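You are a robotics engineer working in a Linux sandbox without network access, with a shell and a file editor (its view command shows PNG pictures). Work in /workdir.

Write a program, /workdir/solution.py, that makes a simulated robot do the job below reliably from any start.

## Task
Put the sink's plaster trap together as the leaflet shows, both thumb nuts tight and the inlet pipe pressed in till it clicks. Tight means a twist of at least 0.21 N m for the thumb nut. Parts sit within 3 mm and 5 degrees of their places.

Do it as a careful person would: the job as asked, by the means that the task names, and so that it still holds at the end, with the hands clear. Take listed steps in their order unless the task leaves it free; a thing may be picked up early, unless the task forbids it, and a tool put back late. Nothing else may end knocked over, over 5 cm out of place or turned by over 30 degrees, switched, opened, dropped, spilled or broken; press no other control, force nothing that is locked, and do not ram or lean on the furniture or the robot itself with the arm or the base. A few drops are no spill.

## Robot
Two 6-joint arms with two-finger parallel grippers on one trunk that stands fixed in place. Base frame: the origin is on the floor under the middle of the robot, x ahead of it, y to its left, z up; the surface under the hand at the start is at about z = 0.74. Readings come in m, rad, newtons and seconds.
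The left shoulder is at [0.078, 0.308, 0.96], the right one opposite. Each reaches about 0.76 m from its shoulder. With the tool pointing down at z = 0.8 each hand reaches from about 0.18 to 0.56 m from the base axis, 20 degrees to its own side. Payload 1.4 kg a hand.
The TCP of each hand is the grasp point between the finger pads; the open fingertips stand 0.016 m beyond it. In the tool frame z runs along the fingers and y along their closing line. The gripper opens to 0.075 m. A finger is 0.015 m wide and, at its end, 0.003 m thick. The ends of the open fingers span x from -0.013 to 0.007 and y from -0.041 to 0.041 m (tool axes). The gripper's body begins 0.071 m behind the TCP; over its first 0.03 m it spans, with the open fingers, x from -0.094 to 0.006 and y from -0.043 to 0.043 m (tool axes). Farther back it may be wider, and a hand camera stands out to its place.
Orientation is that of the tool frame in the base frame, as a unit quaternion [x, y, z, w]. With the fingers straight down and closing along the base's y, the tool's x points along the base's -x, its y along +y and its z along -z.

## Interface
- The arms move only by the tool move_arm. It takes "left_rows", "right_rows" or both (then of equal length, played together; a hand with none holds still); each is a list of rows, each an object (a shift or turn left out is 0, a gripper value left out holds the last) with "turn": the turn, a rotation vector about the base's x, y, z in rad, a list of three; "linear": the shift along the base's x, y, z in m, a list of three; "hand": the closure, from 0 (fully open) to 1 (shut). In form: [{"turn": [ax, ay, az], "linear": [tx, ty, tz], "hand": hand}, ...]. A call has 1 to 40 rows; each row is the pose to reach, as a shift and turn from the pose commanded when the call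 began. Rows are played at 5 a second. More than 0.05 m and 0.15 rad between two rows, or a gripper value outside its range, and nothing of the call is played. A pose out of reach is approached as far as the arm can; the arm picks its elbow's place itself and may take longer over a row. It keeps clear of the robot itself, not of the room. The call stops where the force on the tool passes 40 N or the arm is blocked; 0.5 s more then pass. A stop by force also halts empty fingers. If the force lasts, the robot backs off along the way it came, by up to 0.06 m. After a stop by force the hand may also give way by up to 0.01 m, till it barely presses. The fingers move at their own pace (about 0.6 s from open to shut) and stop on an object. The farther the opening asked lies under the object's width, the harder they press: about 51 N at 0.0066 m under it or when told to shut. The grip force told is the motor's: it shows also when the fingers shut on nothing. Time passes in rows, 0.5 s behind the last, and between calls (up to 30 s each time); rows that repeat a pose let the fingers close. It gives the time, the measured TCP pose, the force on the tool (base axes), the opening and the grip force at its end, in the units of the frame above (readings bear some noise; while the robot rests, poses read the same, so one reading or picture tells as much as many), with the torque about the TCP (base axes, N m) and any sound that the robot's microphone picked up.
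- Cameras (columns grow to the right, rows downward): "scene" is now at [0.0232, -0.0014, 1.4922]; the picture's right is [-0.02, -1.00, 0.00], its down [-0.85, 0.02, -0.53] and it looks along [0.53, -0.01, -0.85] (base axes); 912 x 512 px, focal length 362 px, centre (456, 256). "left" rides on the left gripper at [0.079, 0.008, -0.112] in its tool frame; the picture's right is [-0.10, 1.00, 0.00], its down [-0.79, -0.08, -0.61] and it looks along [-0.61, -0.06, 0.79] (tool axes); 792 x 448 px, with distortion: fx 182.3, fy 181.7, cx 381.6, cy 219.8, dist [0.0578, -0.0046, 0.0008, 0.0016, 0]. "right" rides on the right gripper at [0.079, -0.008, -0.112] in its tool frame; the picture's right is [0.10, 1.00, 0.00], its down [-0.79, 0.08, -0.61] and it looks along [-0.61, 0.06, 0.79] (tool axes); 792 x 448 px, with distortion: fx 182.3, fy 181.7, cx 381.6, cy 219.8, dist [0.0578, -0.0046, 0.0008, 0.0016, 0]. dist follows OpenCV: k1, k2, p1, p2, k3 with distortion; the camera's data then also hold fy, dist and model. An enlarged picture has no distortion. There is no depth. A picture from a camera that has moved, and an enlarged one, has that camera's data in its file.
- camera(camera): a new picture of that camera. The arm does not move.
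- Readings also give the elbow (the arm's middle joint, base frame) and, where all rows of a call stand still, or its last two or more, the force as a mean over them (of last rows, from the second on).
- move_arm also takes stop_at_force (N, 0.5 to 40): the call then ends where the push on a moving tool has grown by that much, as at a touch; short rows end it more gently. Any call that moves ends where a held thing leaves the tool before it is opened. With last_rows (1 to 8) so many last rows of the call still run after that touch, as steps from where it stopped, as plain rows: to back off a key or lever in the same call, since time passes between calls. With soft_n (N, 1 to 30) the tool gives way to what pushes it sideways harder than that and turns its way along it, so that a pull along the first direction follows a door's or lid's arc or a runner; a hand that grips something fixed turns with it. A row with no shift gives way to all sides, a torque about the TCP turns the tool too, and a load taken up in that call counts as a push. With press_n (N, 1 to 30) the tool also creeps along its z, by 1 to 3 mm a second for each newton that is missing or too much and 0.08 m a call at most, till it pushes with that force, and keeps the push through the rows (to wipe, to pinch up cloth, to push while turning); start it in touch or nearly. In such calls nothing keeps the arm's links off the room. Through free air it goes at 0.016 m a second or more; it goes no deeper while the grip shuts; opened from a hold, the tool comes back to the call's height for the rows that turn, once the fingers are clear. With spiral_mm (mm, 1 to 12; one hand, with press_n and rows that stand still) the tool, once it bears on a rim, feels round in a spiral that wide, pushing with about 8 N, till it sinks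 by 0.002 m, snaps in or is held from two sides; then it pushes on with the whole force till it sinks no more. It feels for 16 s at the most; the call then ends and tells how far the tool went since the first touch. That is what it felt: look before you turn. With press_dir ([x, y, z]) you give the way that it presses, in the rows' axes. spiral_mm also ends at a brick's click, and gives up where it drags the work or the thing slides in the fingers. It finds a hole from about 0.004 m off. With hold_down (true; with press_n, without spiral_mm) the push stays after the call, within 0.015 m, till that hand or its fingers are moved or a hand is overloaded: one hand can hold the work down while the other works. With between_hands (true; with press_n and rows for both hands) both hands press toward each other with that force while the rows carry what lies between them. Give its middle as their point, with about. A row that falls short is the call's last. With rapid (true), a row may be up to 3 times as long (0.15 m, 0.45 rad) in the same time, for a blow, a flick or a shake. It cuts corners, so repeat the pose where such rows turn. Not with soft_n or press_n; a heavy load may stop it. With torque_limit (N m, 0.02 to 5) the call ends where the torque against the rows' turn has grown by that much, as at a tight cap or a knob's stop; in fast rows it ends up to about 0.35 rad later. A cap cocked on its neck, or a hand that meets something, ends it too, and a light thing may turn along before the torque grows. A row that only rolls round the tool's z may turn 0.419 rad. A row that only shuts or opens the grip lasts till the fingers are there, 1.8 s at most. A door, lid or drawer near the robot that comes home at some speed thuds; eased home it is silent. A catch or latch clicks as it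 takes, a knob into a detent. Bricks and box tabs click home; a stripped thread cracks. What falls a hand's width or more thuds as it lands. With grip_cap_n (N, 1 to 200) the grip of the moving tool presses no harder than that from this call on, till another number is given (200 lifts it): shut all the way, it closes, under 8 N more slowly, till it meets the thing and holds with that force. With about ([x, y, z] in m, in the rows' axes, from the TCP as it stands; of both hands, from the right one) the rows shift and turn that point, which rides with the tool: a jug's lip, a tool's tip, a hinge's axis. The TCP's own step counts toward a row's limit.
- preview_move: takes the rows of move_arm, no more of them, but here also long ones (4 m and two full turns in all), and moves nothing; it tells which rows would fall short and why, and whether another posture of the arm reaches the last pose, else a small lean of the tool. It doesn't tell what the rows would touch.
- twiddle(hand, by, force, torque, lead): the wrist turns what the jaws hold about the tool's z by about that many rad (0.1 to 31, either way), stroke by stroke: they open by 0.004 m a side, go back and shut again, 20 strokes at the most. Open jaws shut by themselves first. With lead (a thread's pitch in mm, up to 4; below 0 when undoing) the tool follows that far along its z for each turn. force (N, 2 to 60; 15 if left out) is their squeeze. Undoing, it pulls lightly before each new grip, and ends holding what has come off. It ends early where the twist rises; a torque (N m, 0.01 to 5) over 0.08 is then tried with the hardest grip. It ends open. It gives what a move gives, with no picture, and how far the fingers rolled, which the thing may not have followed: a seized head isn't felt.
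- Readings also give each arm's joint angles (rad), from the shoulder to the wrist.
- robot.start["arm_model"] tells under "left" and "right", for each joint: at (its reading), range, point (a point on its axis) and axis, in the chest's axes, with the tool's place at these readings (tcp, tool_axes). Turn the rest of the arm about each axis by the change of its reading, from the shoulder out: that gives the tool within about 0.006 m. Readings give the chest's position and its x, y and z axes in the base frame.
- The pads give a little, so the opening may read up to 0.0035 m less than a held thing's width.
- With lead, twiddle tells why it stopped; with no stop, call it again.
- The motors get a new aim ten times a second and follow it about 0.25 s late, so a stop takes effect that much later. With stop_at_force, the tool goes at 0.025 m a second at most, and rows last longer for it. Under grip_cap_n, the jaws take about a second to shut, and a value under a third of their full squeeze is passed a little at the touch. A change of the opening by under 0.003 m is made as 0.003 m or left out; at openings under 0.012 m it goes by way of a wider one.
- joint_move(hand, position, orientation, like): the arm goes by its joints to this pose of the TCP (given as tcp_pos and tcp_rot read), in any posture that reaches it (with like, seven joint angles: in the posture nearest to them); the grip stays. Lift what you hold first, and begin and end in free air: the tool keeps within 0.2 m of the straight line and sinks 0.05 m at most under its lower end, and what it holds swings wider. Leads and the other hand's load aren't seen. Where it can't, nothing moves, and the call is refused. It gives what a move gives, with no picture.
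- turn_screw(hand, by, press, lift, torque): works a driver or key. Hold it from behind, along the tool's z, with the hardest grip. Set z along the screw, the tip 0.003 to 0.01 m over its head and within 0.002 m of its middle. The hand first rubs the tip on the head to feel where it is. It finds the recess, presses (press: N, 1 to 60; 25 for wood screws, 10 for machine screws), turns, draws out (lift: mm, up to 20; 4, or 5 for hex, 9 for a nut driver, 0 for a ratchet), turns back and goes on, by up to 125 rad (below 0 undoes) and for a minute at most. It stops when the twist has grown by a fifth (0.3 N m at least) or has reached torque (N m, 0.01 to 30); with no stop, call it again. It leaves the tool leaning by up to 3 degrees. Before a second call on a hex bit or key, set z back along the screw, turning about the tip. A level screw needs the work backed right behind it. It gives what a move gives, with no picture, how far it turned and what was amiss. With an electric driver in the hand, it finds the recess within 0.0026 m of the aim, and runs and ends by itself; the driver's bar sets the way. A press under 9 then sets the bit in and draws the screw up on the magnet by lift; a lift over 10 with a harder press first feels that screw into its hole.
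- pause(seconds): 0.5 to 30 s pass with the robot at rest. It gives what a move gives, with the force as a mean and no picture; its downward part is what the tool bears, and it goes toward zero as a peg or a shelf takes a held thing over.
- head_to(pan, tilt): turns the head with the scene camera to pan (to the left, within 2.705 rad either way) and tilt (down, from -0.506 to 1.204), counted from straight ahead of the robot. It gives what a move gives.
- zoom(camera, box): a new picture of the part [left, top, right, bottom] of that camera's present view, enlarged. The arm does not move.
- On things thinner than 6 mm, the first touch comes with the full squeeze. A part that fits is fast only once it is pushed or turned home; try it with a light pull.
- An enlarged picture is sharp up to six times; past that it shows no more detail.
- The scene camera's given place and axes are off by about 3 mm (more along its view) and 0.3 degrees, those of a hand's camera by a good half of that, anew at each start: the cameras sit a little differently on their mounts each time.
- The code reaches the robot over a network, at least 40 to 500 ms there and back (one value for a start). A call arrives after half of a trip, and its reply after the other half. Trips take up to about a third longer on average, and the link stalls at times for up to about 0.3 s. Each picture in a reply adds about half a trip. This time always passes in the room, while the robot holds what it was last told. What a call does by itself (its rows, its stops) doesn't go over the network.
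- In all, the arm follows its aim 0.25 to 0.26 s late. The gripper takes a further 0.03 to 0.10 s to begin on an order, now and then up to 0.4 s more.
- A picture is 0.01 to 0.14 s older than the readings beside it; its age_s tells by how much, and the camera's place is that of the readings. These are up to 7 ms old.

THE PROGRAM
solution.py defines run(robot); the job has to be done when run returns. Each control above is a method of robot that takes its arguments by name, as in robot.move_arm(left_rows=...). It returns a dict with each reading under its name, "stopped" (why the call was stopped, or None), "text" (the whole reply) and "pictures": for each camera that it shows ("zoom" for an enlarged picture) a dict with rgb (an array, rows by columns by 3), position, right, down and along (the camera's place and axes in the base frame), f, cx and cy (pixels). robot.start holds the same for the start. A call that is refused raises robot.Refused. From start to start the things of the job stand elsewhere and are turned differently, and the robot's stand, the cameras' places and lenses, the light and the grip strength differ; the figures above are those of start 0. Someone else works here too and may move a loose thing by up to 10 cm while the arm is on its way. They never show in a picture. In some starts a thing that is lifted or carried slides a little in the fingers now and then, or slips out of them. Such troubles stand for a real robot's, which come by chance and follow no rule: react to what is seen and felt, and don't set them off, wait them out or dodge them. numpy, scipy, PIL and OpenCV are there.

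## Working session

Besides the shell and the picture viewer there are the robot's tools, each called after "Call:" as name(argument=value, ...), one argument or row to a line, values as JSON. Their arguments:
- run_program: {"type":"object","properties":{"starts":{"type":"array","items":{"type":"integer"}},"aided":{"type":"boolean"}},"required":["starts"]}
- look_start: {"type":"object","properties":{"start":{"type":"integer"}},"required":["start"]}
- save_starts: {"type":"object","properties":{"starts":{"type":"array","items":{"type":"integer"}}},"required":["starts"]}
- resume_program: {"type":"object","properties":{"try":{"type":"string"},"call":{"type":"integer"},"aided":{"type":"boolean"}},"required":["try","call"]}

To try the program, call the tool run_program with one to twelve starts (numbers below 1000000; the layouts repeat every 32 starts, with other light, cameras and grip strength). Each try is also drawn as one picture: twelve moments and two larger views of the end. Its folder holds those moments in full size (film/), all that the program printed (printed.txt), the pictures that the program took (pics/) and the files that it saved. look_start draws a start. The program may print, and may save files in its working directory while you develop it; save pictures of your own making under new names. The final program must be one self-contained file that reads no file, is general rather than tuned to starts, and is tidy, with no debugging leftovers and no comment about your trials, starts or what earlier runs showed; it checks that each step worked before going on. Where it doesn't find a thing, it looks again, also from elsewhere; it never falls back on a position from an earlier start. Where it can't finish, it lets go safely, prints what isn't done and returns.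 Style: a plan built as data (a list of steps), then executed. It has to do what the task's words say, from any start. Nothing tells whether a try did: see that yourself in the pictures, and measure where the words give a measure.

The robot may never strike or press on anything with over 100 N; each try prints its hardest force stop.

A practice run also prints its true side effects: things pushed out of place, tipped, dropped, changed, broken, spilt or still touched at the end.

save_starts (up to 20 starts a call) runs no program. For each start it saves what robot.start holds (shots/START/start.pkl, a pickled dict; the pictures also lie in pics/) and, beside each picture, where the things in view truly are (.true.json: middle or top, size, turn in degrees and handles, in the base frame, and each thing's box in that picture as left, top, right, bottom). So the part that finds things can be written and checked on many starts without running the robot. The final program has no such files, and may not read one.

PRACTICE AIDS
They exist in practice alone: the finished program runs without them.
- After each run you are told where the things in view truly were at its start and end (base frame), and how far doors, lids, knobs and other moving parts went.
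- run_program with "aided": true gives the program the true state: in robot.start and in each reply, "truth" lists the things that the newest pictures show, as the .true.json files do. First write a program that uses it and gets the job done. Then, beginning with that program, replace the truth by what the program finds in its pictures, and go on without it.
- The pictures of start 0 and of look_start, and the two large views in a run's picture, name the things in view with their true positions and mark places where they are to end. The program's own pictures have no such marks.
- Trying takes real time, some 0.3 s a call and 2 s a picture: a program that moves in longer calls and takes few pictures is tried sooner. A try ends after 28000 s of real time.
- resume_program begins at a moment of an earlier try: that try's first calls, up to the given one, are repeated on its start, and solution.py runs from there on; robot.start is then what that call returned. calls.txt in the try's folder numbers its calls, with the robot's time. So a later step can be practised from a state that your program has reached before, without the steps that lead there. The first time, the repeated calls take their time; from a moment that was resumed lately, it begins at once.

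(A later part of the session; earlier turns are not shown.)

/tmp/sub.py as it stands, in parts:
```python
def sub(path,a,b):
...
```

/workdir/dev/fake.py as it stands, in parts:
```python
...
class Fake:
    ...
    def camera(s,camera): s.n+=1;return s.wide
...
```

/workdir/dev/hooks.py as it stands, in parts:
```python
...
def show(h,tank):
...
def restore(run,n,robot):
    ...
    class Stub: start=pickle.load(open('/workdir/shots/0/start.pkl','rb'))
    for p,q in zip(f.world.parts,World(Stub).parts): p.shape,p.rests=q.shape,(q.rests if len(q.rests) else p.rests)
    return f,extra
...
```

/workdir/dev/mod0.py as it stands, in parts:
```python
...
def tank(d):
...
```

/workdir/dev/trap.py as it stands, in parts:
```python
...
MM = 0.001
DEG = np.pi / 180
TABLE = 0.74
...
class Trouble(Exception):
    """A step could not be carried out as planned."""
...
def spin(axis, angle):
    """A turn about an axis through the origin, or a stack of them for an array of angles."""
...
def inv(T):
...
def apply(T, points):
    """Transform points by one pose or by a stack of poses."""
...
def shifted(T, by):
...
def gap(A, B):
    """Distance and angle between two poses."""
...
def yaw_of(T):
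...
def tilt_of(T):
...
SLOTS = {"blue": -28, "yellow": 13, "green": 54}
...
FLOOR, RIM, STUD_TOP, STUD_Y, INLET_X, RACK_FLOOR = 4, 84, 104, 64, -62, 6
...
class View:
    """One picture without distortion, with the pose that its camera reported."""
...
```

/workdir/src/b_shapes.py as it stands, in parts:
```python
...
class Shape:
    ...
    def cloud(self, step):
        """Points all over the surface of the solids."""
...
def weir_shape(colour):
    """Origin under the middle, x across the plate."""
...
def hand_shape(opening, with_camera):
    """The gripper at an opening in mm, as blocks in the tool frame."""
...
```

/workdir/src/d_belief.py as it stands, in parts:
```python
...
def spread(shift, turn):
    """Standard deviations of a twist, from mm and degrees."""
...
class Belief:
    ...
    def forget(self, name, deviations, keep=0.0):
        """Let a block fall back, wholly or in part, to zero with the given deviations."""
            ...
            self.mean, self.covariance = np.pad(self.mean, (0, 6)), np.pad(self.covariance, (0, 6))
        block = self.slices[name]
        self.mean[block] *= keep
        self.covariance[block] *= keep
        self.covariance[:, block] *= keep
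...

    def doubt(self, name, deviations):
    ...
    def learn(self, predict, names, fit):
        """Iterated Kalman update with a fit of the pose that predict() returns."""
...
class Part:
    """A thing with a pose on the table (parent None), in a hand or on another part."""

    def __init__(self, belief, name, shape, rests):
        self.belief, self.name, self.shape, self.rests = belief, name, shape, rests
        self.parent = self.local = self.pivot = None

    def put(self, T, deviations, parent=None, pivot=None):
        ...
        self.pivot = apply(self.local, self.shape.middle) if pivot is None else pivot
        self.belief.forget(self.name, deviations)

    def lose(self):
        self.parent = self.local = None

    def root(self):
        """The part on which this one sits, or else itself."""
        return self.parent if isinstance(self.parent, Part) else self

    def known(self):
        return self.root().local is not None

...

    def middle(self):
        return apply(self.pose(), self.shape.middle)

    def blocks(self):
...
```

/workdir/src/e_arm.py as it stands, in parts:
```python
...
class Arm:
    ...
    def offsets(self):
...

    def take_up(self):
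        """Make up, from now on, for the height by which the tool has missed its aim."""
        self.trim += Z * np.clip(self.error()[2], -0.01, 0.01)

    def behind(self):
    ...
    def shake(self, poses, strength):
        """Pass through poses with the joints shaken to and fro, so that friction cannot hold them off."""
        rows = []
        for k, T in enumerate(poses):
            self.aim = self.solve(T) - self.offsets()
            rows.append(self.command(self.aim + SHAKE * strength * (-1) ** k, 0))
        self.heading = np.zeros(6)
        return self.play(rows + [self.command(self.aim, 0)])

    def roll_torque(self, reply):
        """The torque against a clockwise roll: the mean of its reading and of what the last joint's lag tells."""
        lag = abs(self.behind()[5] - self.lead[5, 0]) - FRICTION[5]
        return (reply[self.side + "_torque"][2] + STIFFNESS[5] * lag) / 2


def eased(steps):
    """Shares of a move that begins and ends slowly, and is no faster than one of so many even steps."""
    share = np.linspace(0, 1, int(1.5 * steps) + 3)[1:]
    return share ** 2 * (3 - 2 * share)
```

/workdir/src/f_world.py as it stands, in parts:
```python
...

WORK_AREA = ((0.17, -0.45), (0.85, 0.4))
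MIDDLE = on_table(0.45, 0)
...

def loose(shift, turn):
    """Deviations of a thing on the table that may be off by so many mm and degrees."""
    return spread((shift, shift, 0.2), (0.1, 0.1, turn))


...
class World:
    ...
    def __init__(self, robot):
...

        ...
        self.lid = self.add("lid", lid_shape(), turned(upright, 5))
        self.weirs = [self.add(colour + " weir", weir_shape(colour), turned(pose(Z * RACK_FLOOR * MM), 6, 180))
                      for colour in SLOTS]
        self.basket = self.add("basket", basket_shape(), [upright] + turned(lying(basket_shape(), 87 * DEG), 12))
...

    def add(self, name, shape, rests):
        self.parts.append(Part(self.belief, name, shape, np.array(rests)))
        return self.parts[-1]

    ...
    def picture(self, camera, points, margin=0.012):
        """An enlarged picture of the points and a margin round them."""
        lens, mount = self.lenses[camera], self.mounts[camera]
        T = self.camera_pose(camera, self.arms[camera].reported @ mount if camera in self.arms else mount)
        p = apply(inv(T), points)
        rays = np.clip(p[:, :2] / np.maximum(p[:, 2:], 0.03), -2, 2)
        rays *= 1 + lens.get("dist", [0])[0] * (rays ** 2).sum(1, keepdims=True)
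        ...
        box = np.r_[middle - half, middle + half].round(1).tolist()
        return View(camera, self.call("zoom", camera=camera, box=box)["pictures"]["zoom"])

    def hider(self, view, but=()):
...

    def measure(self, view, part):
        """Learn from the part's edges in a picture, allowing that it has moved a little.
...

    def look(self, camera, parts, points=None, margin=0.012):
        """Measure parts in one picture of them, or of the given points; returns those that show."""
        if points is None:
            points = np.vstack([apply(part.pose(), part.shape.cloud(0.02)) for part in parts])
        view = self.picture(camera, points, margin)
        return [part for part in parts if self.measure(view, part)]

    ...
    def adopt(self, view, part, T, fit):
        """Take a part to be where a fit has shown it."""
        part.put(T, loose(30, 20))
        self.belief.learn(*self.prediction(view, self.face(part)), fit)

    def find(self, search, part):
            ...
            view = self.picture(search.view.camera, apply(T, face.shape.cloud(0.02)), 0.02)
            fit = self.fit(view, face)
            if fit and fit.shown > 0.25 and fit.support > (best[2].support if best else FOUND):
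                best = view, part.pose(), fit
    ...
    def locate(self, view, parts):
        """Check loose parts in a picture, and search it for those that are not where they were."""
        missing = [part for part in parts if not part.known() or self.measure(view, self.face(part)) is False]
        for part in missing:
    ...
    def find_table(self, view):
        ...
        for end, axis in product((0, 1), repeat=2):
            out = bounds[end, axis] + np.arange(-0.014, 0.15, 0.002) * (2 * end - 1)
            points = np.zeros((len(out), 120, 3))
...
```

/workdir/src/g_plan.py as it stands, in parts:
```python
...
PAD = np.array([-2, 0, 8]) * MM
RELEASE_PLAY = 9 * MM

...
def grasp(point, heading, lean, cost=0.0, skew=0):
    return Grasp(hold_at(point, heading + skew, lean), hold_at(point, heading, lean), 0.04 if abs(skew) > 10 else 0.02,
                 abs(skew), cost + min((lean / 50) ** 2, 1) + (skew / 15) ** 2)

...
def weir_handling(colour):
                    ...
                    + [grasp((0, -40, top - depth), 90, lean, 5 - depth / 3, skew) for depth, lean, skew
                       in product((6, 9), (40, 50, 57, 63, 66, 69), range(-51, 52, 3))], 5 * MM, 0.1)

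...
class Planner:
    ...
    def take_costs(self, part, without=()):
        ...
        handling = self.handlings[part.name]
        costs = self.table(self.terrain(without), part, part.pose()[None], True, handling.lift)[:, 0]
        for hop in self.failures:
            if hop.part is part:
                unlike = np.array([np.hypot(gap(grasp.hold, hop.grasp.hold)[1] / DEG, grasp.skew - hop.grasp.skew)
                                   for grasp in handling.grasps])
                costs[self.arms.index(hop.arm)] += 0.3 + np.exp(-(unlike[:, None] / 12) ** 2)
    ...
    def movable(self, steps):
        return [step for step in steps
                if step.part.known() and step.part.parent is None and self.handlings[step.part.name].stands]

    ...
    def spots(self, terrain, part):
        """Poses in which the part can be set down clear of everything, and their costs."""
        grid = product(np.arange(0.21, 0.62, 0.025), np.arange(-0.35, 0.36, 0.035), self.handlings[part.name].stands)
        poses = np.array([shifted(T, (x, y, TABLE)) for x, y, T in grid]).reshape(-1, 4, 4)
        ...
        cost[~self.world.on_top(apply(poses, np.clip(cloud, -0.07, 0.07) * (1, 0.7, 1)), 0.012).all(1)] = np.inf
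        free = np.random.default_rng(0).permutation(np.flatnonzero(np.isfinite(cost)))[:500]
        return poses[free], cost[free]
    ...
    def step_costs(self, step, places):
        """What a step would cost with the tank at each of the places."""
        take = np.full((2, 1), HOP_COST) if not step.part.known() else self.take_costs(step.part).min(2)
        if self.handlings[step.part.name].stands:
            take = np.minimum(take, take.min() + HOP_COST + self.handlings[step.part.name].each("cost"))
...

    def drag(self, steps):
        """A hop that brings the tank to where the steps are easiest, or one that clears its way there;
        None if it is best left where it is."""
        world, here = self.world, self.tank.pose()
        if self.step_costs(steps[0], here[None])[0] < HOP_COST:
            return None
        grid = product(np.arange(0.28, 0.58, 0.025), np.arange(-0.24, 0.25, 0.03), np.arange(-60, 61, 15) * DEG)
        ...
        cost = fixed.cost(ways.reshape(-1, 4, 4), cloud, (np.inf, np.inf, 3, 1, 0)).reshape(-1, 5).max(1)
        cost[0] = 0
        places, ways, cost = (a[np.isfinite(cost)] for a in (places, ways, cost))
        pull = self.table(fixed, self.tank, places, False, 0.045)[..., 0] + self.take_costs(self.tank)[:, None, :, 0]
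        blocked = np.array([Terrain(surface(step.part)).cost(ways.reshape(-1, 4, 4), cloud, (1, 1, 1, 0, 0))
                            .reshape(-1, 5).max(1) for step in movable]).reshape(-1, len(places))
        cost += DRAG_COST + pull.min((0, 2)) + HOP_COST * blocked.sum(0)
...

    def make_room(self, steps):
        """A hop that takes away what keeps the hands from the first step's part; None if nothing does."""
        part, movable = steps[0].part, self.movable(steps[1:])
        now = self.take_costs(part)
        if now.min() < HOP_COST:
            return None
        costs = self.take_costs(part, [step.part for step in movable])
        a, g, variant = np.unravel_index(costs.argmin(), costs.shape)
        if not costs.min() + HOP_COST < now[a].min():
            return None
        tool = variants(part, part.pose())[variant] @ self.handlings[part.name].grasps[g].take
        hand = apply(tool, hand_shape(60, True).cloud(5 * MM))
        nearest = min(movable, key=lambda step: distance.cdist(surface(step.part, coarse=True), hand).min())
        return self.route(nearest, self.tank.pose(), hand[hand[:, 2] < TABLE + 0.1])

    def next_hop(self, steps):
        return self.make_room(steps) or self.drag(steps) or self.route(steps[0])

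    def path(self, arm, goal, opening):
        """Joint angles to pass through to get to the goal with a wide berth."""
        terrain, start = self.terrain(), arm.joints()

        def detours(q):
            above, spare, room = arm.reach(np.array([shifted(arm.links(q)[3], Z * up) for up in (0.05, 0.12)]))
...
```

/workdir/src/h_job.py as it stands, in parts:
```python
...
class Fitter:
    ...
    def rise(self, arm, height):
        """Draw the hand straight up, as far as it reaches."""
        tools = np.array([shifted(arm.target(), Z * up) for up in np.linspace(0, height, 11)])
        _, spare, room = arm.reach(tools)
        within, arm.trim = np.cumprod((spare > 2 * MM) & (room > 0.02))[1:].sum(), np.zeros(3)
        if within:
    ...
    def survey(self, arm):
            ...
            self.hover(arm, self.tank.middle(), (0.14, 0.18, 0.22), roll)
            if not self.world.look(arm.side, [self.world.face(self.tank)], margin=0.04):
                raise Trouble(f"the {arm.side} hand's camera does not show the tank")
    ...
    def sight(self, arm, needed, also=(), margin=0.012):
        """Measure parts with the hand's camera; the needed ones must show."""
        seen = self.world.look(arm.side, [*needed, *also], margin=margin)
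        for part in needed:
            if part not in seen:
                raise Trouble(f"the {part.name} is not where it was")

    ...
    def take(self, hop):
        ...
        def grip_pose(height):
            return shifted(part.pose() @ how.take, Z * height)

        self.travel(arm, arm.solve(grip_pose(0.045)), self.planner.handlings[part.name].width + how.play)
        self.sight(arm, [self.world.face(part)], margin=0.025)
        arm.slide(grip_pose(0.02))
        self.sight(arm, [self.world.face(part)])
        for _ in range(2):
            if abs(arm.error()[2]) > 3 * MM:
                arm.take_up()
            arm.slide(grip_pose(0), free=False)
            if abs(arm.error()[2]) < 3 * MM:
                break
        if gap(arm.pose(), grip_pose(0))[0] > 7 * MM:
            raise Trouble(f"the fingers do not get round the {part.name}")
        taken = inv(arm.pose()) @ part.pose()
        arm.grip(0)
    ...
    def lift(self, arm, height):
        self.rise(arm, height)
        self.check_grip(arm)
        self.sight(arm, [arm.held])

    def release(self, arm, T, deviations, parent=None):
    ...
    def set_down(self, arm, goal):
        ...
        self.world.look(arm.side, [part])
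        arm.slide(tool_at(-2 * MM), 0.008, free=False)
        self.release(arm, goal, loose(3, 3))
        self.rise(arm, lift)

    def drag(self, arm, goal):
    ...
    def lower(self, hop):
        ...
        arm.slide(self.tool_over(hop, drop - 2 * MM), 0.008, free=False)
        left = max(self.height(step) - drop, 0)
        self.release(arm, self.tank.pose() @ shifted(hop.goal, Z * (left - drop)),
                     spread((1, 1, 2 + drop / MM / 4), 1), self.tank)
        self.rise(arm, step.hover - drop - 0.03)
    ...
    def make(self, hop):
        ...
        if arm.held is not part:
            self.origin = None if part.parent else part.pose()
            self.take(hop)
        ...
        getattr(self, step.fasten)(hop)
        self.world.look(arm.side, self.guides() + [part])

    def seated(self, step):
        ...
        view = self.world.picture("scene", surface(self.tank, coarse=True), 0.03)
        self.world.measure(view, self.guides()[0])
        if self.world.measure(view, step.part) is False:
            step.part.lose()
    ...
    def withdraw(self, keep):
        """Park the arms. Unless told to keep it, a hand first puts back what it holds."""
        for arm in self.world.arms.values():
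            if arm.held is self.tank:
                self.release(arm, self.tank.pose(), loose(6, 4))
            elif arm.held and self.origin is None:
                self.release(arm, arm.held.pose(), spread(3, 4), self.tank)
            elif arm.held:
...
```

```bash
cd /workdir/dev
python3 - <<'EOF'
from sub import sub
# ---- belief
sub('d_belief.py','''        block = self.slices[name]
        self.covariance[block, block] += np.diag(np.square(deviations))
''','''        """Widen a block by six independent deviations, or along each row of a matrix."""
        block, rows = self.slices[name], np.diag(deviations) if np.ndim(deviations) == 1 else deviations
        self.covariance[block, block] += rows.T @ rows
''')
sub('d_belief.py','''    """A thing with a pose on the table (parent None), in a hand or on another part."""

    def __init__(self, belief, name, shape, rests):
        self.belief, self.name, self.shape, self.rests = belief, name, shape, rests
''','''    """A thing with a pose on the table (parent None), in a hand or on another part.
    One that sways can lean about its y axis while it stands on the table."""

    def __init__(self, belief, name, shape, rests, sway=0.0):
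        self.belief, self.name, self.shape, self.rests, self.sway = belief, name, shape, rests, sway
''')
sub('d_belief.py','''        self.belief.forget(self.name, deviations)

    def lose(self):''','''        self.belief.forget(self.name, deviations)
        self.loosen()

    def loosen(self, deviations=np.zeros(6)):
        """Allow that it has moved or swayed unseen."""
        self.belief.doubt(self.name, deviations)
        if self.parent is None:
            axis = self.local[:3, 1] * self.sway
            self.belief.doubt(self.name, np.r_[np.cross(axis, self.pivot - self.local[:3, 3]), axis][None])

    def lose(self):''')
sub('d_belief.py','''    def middle(self):
        return apply(self.pose(), self.shape.middle)
''','''    def steadied(self):
        """Its pose without the sway, which the fingers take out as they shut."""
        T = self.pose()
        return pose(T[:3, 3], Z * yaw_of(T)) if self.parent is None and tilt_of(T) < 4 * self.sway else T

    def middle(self):
        return apply(self.pose(), self.shape.middle)
''')
# ---- world
sub('f_world.py','WORK_AREA = ((0.17, -0.45), (0.85, 0.4))','WORK_AREA = ((0.17, -0.45), (0.85, 0.45))')
sub('f_world.py','''def loose(shift, turn):
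    """Deviations of a thing on the table that may be off by so many mm and degrees."""
    return spread((shift, shift, 0.2), (0.1, 0.1, turn))
''','''def loose(shift, turn, tilt=0):
    """Deviations of a thing on the table that may be off by so many mm and degrees."""
    return spread((shift, shift, 0.2 + tilt), (0.1 + tilt, 0.1 + tilt, turn))
''')
sub('f_world.py','''        self.weirs = [self.add(colour + " weir", weir_shape(colour), turned(pose(Z * RACK_FLOOR * MM), 6, 180))
                      for colour in SLOTS]''','''        self.weirs = [self.add(colour + " weir", weir_shape(colour), turned(pose(Z * RACK_FLOOR * MM), 6, 180), 2.5 * DEG)
                      for colour in SLOTS]''')
sub('f_world.py','''    def add(self, name, shape, rests):
        self.parts.append(Part(self.belief, name, shape, np.array(rests)))''','''    def add(self, name, shape, rests, sway=0.0):
        self.parts.append(Part(self.belief, name, shape, np.array(rests), sway))''')
sub('f_world.py','''        """An enlarged picture of the points and a margin round them."""
        lens, mount = self.lenses[camera], self.mounts[camera]
        T = self.camera_pose(camera, self.arms[camera].reported @ mount if camera in self.arms else mount)
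        p = apply(inv(T), points)
''','''        """An enlarged picture of the points and a margin round them, taken at rest."""
        lens, mount = self.lenses[camera], self.mounts[camera]
        expected = self.arms[camera].reported @ mount if camera in self.arms else mount
        p = apply(inv(self.camera_pose(camera, expected)), points)
''')
sub('f_world.py','''        return View(camera, self.call("zoom", camera=camera, box=box)["pictures"]["zoom"])
''','''        view = View(camera, self.call("zoom", camera=camera, box=box)["pictures"]["zoom"])
        if gap(view.reported, expected)[0] > 3.5 * MM:
            self.call("pause", seconds=3)
            view = View(camera, self.call("zoom", camera=camera, box=box)["pictures"]["zoom"])
        return view
''')
a=open('../src/f_world.py').read();i=a.index('    def measure(self, view, part):');j=a.index('    def look(self, camera')
a=a[:i]+'''    def excuses(self, part):
        """Ways in which a part may have moved unseen: what has moved and how far, the support below which
        that is tried, and by how much it has to better it."""
        root = part.root()
        if part.parent in self.arms.values():
            return [(part, gripped(4, 6), 0.5, 0.06), (part, gripped(10, 15), FOUND, 0.15)]
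        ways = [] if part is root else [(part, spread((1, 1, 8), 4), 0.5, 0.12)]
        if root in self.loose_parts and part in (root, self.face(root)):
            ways += [(root, loose(5, 4), 0.5, 0.06), (root, loose(12, 10), FOUND, 0.15), (root, loose(8, 6, 7), 0.4, 0.18)]
        return ways

    def best_fit(self, view, part):
        """Fit a part where it is thought to be and, if that is not borne out well, with more freedom."""
        fit, before = self.fit(view, part), self.belief.covariance
        if fit is None or fit.shown < (0.06 if fit.support > 0.45 else 0.2):
            return None
        kept = before
        for moved, deviations, enough, gain in self.excuses(part):
            if fit.support < enough:
                self.belief.covariance = before.copy()
                moved.loosen(deviations)
                wider = self.fit(view, part)
                if wider and wider.shown > 0.2 and wider.support > max(SEEN, fit.support) + gain:
                    fit, kept = wider, self.belief.covariance
        self.belief.covariance = kept
        return fit

    def measure(self, view, part):
        """Learn from the part's edges in a picture. True if it shows, False if not, None if its place is hidden."""
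        fit = self.best_fit(view, part)
        if fit and fit.support > SEEN:
            self.belief.learn(*self.prediction(view, part), fit)
        return fit and bool(fit.support > SEEN)

'''+a[j:]
open('../src/f_world.py','w').write(a)
sub('f_world.py','''        """Measure parts in one picture of them, or of the given points; returns those that show."""
        if points is None:
            points = np.vstack([apply(part.pose(), part.shape.cloud(0.02)) for part in parts])
        view = self.picture(camera, points, margin)
        return [part for part in parts if self.measure(view, part)]''','''        """Measure parts in one picture of them; tells of each whether it shows."""
        view = self.picture(camera, np.vstack([apply(part.pose(), part.shape.cloud(0.02)) for part in parts]), margin)
        return [self.measure(view, part) for part in parts]''')
sub('f_world.py','def look(self, camera, parts, points=None, margin=0.012):','def look(self, camera, parts, margin=0.012):')
sub('f_world.py','''        part.put(T, loose(30, 20))
        self.belief.learn''','''        up = (self.camera_pose(view.camera, view.reported) @ fit.C)[2, :3]
        part.put(T, loose(30, 20, 15 * (np.linalg.norm(up - T[2, :3]) > 3 * (DEG + part.sway))))
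        self.belief.learn''')
sub('f_world.py','''            fit = self.fit(view, face)
            if fit and fit.shown > 0.25 and''','''            fit = self.best_fit(view, face)
            if fit and fit.shown > 0.25 and''')
sub('f_world.py','''        missing = [part for part in parts if not part.known() or''','''        for part in parts:
            if part.known():
                part.loosen()
        missing = [part for part in parts if not part.known() or''')
sub('f_world.py','np.arange(-0.014, 0.15, 0.002)','np.arange(-0.014, 0.3, 0.002)')
# ---- arm
sub('e_arm.py','''    def take_up(self):
        """Make up, from now on, for the height by which the tool has missed its aim."""
        self.trim += Z * np.clip(self.error()[2], -0.01, 0.01)
''','''    def take_up(self, axes=1.0):
        """Make up, from now on, for what the tool has missed its aim by."""
        self.trim += axes * np.clip(self.error(), -0.01, 0.01)
''')
sub('e_arm.py','''        """Pass through poses with the joints shaken to and fro, so that friction cannot hold them off."""
        rows = []
        for k, T in enumerate(poses):
            self.aim = self.solve(T) - self.offsets()
            rows.append(self.command(self.aim + SHAKE * strength * (-1) ** k, 0))
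        self.heading = np.zeros(6)
        return self.play(rows + [self.command(self.aim, 0)])
''','''        """Pass through poses with the joints shaken to and fro, so that friction cannot hold them off.
        The shaking dies down at the last pose."""
        rows = []
        for k, share in enumerate(np.r_[np.ones(len(poses)), np.linspace(0.9, 0, 10)]):
            self.aim = self.solve(poses[min(k, len(poses) - 1)]) - self.offsets()
            rows.append(self.command(self.aim + SHAKE * strength * share * (-1) ** k, 0))
        self.heading = np.zeros(6)
        return self.play(rows)

    def settle(self, T, tolerance):
        """Slide to a pose and, if friction or sag keep the tool off it, shake it there."""
        self.slide(T, free=False)
        for attempt in range(3):
            if np.linalg.norm(self.error()) < tolerance:
                break
            self.take_up(attempt > 0)
            self.shake([T] * 2, 1)
''')
# ---- plan
sub('g_plan.py','''    return Grasp(hold_at(point, heading + skew, lean), hold_at(point, heading, lean), 0.04 if abs(skew) > 10 else 0.02,
                 abs(skew), cost + min((lean / 50) ** 2, 1) + (skew / 15) ** 2)''','''    hold = hold_at(point, heading, lean)
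    return Grasp(hold @ pose(PAD) @ spin(X, skew * DEG) @ pose(-PAD), hold, 0.04 if abs(skew) > 10 else 0.022,
                 abs(skew), cost + min((lean / 50) ** 2, 1) + (skew / 15) ** 2)''')
sub('g_plan.py','product((6, 9), (40, 50, 57, 63, 66, 69), range(-51, 52, 3))]','product((6, 9), (40, 48, 54, 59, 63, 66), range(-45, 46, 3))]')
sub('g_plan.py','''        costs = self.table(self.terrain(without), part, part.pose()[None], True, handling.lift)[:, 0]''','''        costs = self.table(self.terrain(without), part, part.steadied()[None], True, APPROACH)[:, 0]''')
sub('g_plan.py','RELEASE_PLAY = 9 * MM','RELEASE_PLAY, APPROACH = 9 * MM, 45 * MM')
sub('g_plan.py','''        return [step for step in steps
                if step.part.known() and step.part.parent is None and self.handlings[step.part.name].stands]''','''        return [step for step in steps if step.part.known() and step.part.parent is None
                and self.handlings[step.part.name].stands and np.isfinite(self.take_costs(step.part)).any()]''')
sub('g_plan.py','''        free = np.random.default_rng(0)''','''        for hop in self.failures:
            if not hop.step:
                cost += 3 * (np.linalg.norm((poses - hop.goal)[:, :3, 3], axis=1) < 0.07)
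        free = np.random.default_rng(0)''')
sub('g_plan.py','np.arange(-0.35, 0.36, 0.035)','np.arange(-0.315, 0.32, 0.035)')
sub('g_plan.py','''        take = np.full((2, 1), HOP_COST) if not step.part.known() else self.take_costs(step.part).min(2)
''','''        take = self.take_costs(step.part).min(2) if step.part.known() else np.inf
        if not np.isfinite(take).any():
            take = np.full((2, 1), HOP_COST)
''')
sub('g_plan.py','''    def drag(self, steps):
        """A hop that brings the tank to where the steps are easiest, or one that clears its way there;
        None if it is best left where it is."""
        world, here = self.world, self.tank.pose()
        if self.step_costs(steps[0], here[None])[0] < HOP_COST:
            return None''','''    def drag(self, steps, clear_of=None):
        """A hop that brings the tank to where the steps are easiest, or one that clears its way there;
        None if it is best left where it is. It may have to end clear of some points."""
        world, here = self.world, self.tank.pose()
        if clear_of is None and self.step_costs(steps[0], here[None])[0] < HOP_COST:
            return None''')
sub('g_plan.py','''        cost[0] = 0
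        free = np.isfinite(cost)
        cost[free] += self.step_costs(steps[0], places[free])''','''        cost[0] = 0
        if clear_of is not None:
            cost += Terrain(clear_of).cost(places, cloud, (np.inf, np.inf, np.inf, 1, 0))
        free = np.isfinite(cost)
        cost[free] += self.step_costs(steps[0], places[free])''')
a=open('../src/g_plan.py').read();i=a.index('    def make_room(self, steps):');j=a.index('    def next_hop(')
a=a[:i]+'''    def make_room(self, steps):
        """A hop that takes away what keeps the hands from the first step's part; None if nothing does."""
        part = steps[0].part
        now = self.take_costs(part)
        if now.min() < HOP_COST or part.parent:
            return None
        movable = self.movable(steps[1:])
        without = [step.part for step in movable]
        costs = self.take_costs(part, without)
        if tank_in_way := not np.isfinite(costs).any():
            costs = self.take_costs(part, without + [other for other in self.world.parts if other.root() is self.tank])
        a, g, variant = np.unravel_index(costs.argmin(), costs.shape)
        if not costs.min() + HOP_COST < now[a].min():
            return None
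        tool = variants(part, part.steadied())[variant] @ self.handlings[part.name].grasps[g].take
        hand = apply(tool, hand_shape(70, True).cloud(5 * MM))
        hand = hand[hand[:, 2] < TABLE + 0.12]
        if tank_in_way:
            return self.drag(steps, hand)
        nearest = min(movable, key=lambda step: distance.cdist(surface(step.part, coarse=True), hand).min())
        return self.route(nearest, self.tank.pose(), hand)

'''+a[j:]
open('../src/g_plan.py','w').write(a)
# ---- job
sub('h_job.py','''        """Draw the hand straight up, as far as it reaches."""
        tools = np.array([shifted(arm.target(), Z * up) for up in np.linspace(0, height, 11)])
        _, spare, room = arm.reach(tools)
''','''        """Draw the hand up as far as it reaches; a stretched arm draws it in a little as well."""
        tools = np.array([shifted(arm.target(), Z * up) for up in np.linspace(0, height, 11)])
        elbow, wrist = arm.links(arm.joints())[1:3, :3, 3]
        inward = (elbow - wrist) * (1, 1, 0) / np.linalg.norm(elbow - wrist)
        tools = shifted(tools, np.clip(10 * MM - arm.reach(tools)[1], 0, 0.02)[:, None] * inward)
        _, spare, room = arm.reach(tools)
''')
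sub('h_job.py','if not self.world.look(arm.side, [self.world.face(self.tank)], margin=0.04):','if not any(self.world.look(arm.side, [self.world.face(self.tank)], margin=0.04)):')
sub('h_job.py','''        """Measure parts with the hand's camera; the needed ones must show."""
        seen = self.world.look(arm.side, [*needed, *also], margin=margin)
        for part in needed:
            if part not in seen:
                raise Trouble(f"the {part.name} is not where it was")''','''        """Measure parts with the hand's camera. Of the needed ones the first must show; it may hide the others."""
        for part, shows in zip(needed, self.world.look(arm.side, [*needed, *also], margin)):
            if shows is False or (shows is None and part is needed[0]):
                raise Trouble(f"the {part.name} is not where it was")''')
sub('h_job.py','''            return shifted(part.pose() @ how.take, Z * height)

        self.travel(arm, arm.solve(grip_pose(0.045)), self.planner.handlings[part.name].width + how.play)
        self.sight(arm, [self.world.face(part)], margin=0.025)
        arm.slide(grip_pose(0.02))
        self.sight(arm, [self.world.face(part)])
        for _ in range(2):
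            if abs(arm.error()[2]) > 3 * MM:
                arm.take_up()
            arm.slide(grip_pose(0), free=False)
            if abs(arm.error()[2]) < 3 * MM:
                break
        if gap''','''            return shifted(part.steadied() @ how.take, Z * height)

        self.travel(arm, arm.solve(grip_pose(APPROACH)), self.planner.handlings[part.name].width + how.play)
        self.sight(arm, [self.world.face(part)], margin=0.025)
        arm.settle(grip_pose(0.02), 4 * MM)
        self.sight(arm, [self.world.face(part)])
        arm.settle(grip_pose(0), 3 * MM)
        if gap''')
sub('h_job.py','taken = inv(arm.pose()) @ part.pose()','taken = inv(arm.pose()) @ part.steadied()')
sub('h_job.py','self.origin = None if part.parent else part.pose()','self.origin = None if part.parent else part.steadied()')
sub('h_job.py','''        arm.slide(tool_at(-2 * MM), 0.008, free=False)
''','''        arm.slide(tool_at(-2 * MM), 0.008, free=False)
        if arm.error()[2] < -9 * MM:
            raise Trouble(f"the {part.name} does not come down to the table")
''')
sub('h_job.py','''            self.check_grip(arm)
            if self.height(step) < step.inside:
                return''','''            elif step.inside < self.height(step) < step.mouth - 3 * MM:
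                arm.take_up(Z)
                arm.shake([arm.target()] * 4, 0.8)
            self.check_grip(arm)
            if self.height(step) < step.inside:
                return''')
sub('h_job.py','''        left = max(self.height(step) - drop, 0)
        self.release(arm, self.tank.pose() @ shifted(hop.goal, Z * (left - drop)),
                     spread((1, 1, 2 + drop / MM / 4), 1), self.tank)''','''        stuck = self.height(step) > drop + 6 * MM
        self.release(arm, self.tank.pose() @ shifted(hop.goal, Z * (stuck * self.height(step) - drop)),
                     spread((0.7, 0.7, 1.5 + 4 * stuck), 0.7), self.tank)''')
sub('h_job.py','''        self.world.measure(view, self.guides()[0])
        if self.world.measure(view, step.part) is False:''','''        for guide in self.guides():
            if guide is not step.part:
                self.world.measure(view, guide)
        if self.world.measure(view, step.part) is False:''')
sub('h_job.py','''        for arm in self.world.arms.values():
            if arm.held is self.tank:''','''        for arm in self.world.arms.values():
            if arm.held:
                with suppress(Trouble):
                    self.check_grip(arm)
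            if arm.held is self.tank:''')
sub('h_job.py','self.world.look(arm.side, self.guides() + [part])','self.world.look(arm.side, list(dict.fromkeys(self.guides() + [part])))')
EOF
python3 build.py; sed -i 's/for p,q in zip(f.world.parts,World(Stub).parts): p.shape,p.rests=q.shape,(q.rests if len(q.rests) else p.rests)/for p,q in zip(f.world.parts,World(Stub).parts): p.shape,p.rests,p.sway=q.shape,(q.rests if len(q.rests) else p.rests),q.sway/' hooks.py
python3 tstock.py 032_start3 032_start5 032_start2 032_start10 032_start11 032_start7; python3 mont.py /tmp/m.jpg 2 912 /tmp/032_start{3,5,2,10,11,7}.jpg
```

```text
2072 linesTraceback (most recent call last):
  File "/workdir/dev/tstock.py", line 11, in <module>
    F.begin();w.take_stock()
    ~~~~~~~^^
  File "/workdir/dev/trap.py", line 1731, in begin
    self.hunt(parts[0])
    ~~~~~~~~~^^^^^^^^^^
  File "/workdir/dev/hooks.py", line 24, in g
    try: r=f(self,*a,**k)
           ~^^^^^^^^^^^^^
  File "/workdir/dev/trap.py", line 1778, in hunt
    view = self.world.picture(arm.side, np.array(list(product(*patch.T, [TABLE]))))
  File "/workdir/dev/hooks.py", line 47, in picture
    v=pic0(self,*a,**k);v.n=getattr(self.robot,'n',0);v.items=[];return v
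  File "/workdir/dev/trap.py", line 1086, in picture
    self.call("pause", seconds=3)
    ~~~~~~~~~^^^^^^^^^^^^^^^^^^^^
  File "/workdir/dev/trap.py", line 1049, in call
    reply = getattr(self.robot, name)(**arguments)
            ~~~~~~~^^^^^^^^^^^^^^^^^^
AttributeError: 'Fake' object has no attribute 'pause'
Traceback (most recent call last):
  File "/workdir/dev/mont.py", line 12, in <module>
    mont(sys.argv[4:],sys.argv[1],int(sys.argv[2]),int(sys.argv[3]))
    ~~~~^^^^^^^^^^^^^^^^^^^^^^^^^^^^^^^^^^^^^^^^^^^^^^^^^^^^^^^^^^^^
  File "/workdir/dev/mont.py", line 4, in mont
    ims=[Image.open(f).convert('RGB') for f in files]
         ~~~~~~~~~~^^^
FileNotFoundError: [Errno 2] No such file or directory: '/tmp/032_start3.jpg'
```

View /tmp/m.jpg

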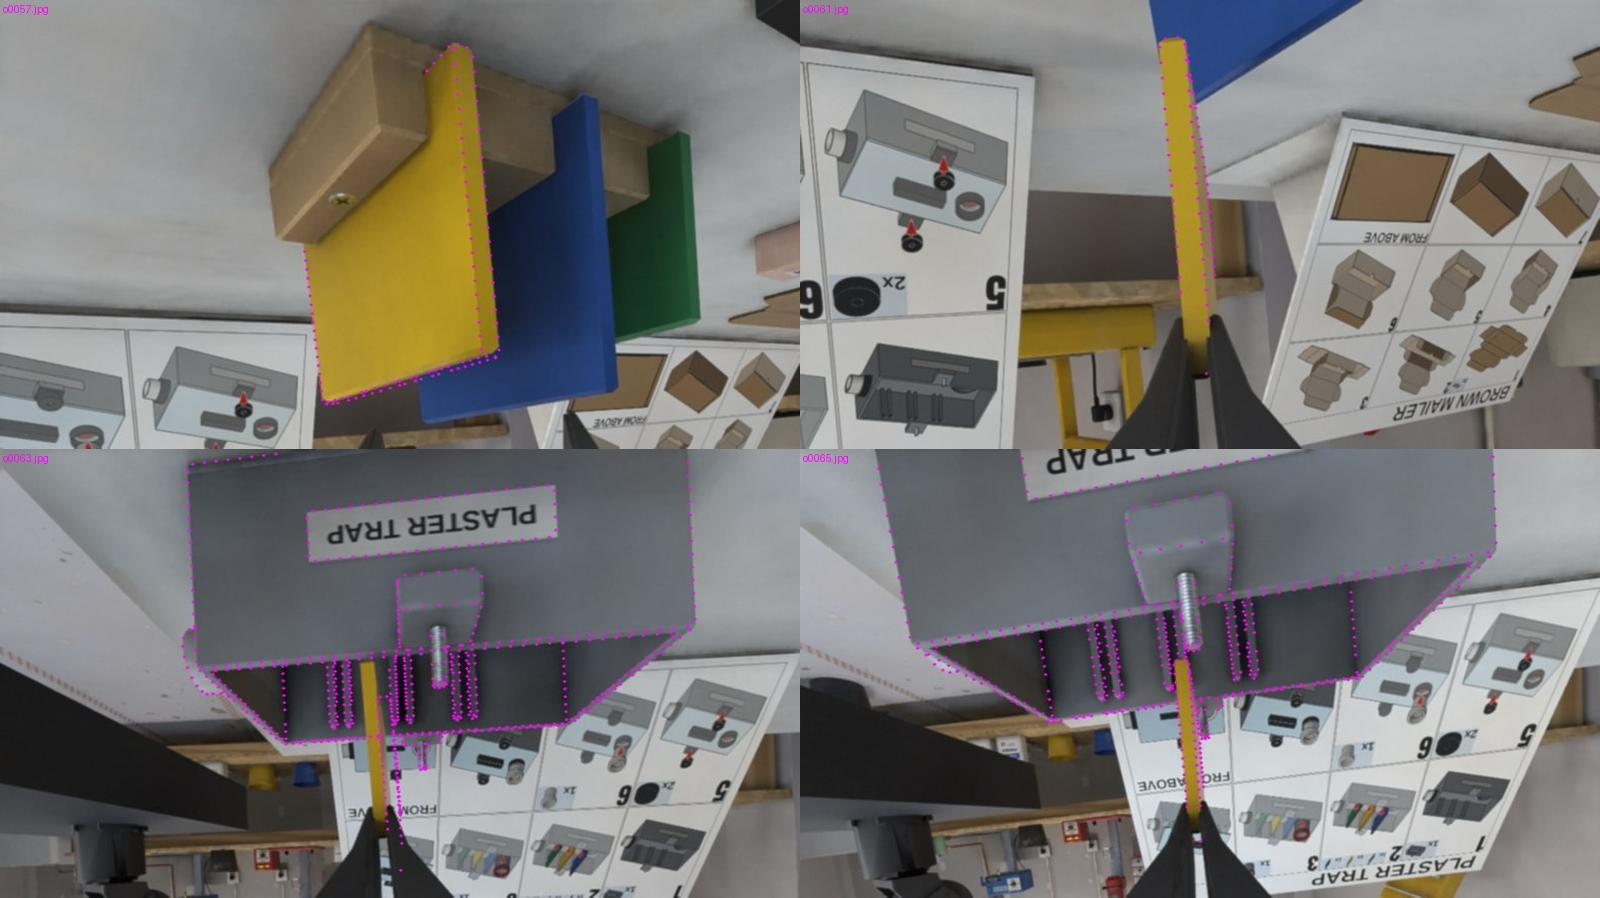

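```bash
cd /workdir; ls; ls dev src; wc -l src/*.py
```

```text
dev
pics
runs
shots
solution.py
src
start0
dev:
__pycache__
b2.py
base.py
build.py
bundle.py
calib.py
cmdq.py
err.py
fake.py
head.py
hooks.py
lag.py
lg.py
mod0.py
mont.py
rec.py
refit.py
replay.py
stiff.py
sub.py
tfind.py
tplan.py
trap.py
tru.py
tsmall.py
tstock.py
vis0.py
why.py

src:
a_geometry.py
b_shapes.py
c_vision.py
d_belief.py
e_arm.py
f_world.py
g_plan.py
h_job.py
  163 src/a_geometry.py
  271 src/b_shapes.py
  220 src/c_vision.py
  109 src/d_belief.py
  208 src/e_arm.py
  285 src/f_world.py
  431 src/g_plan.py
  371 src/h_job.py
 2058 total
```

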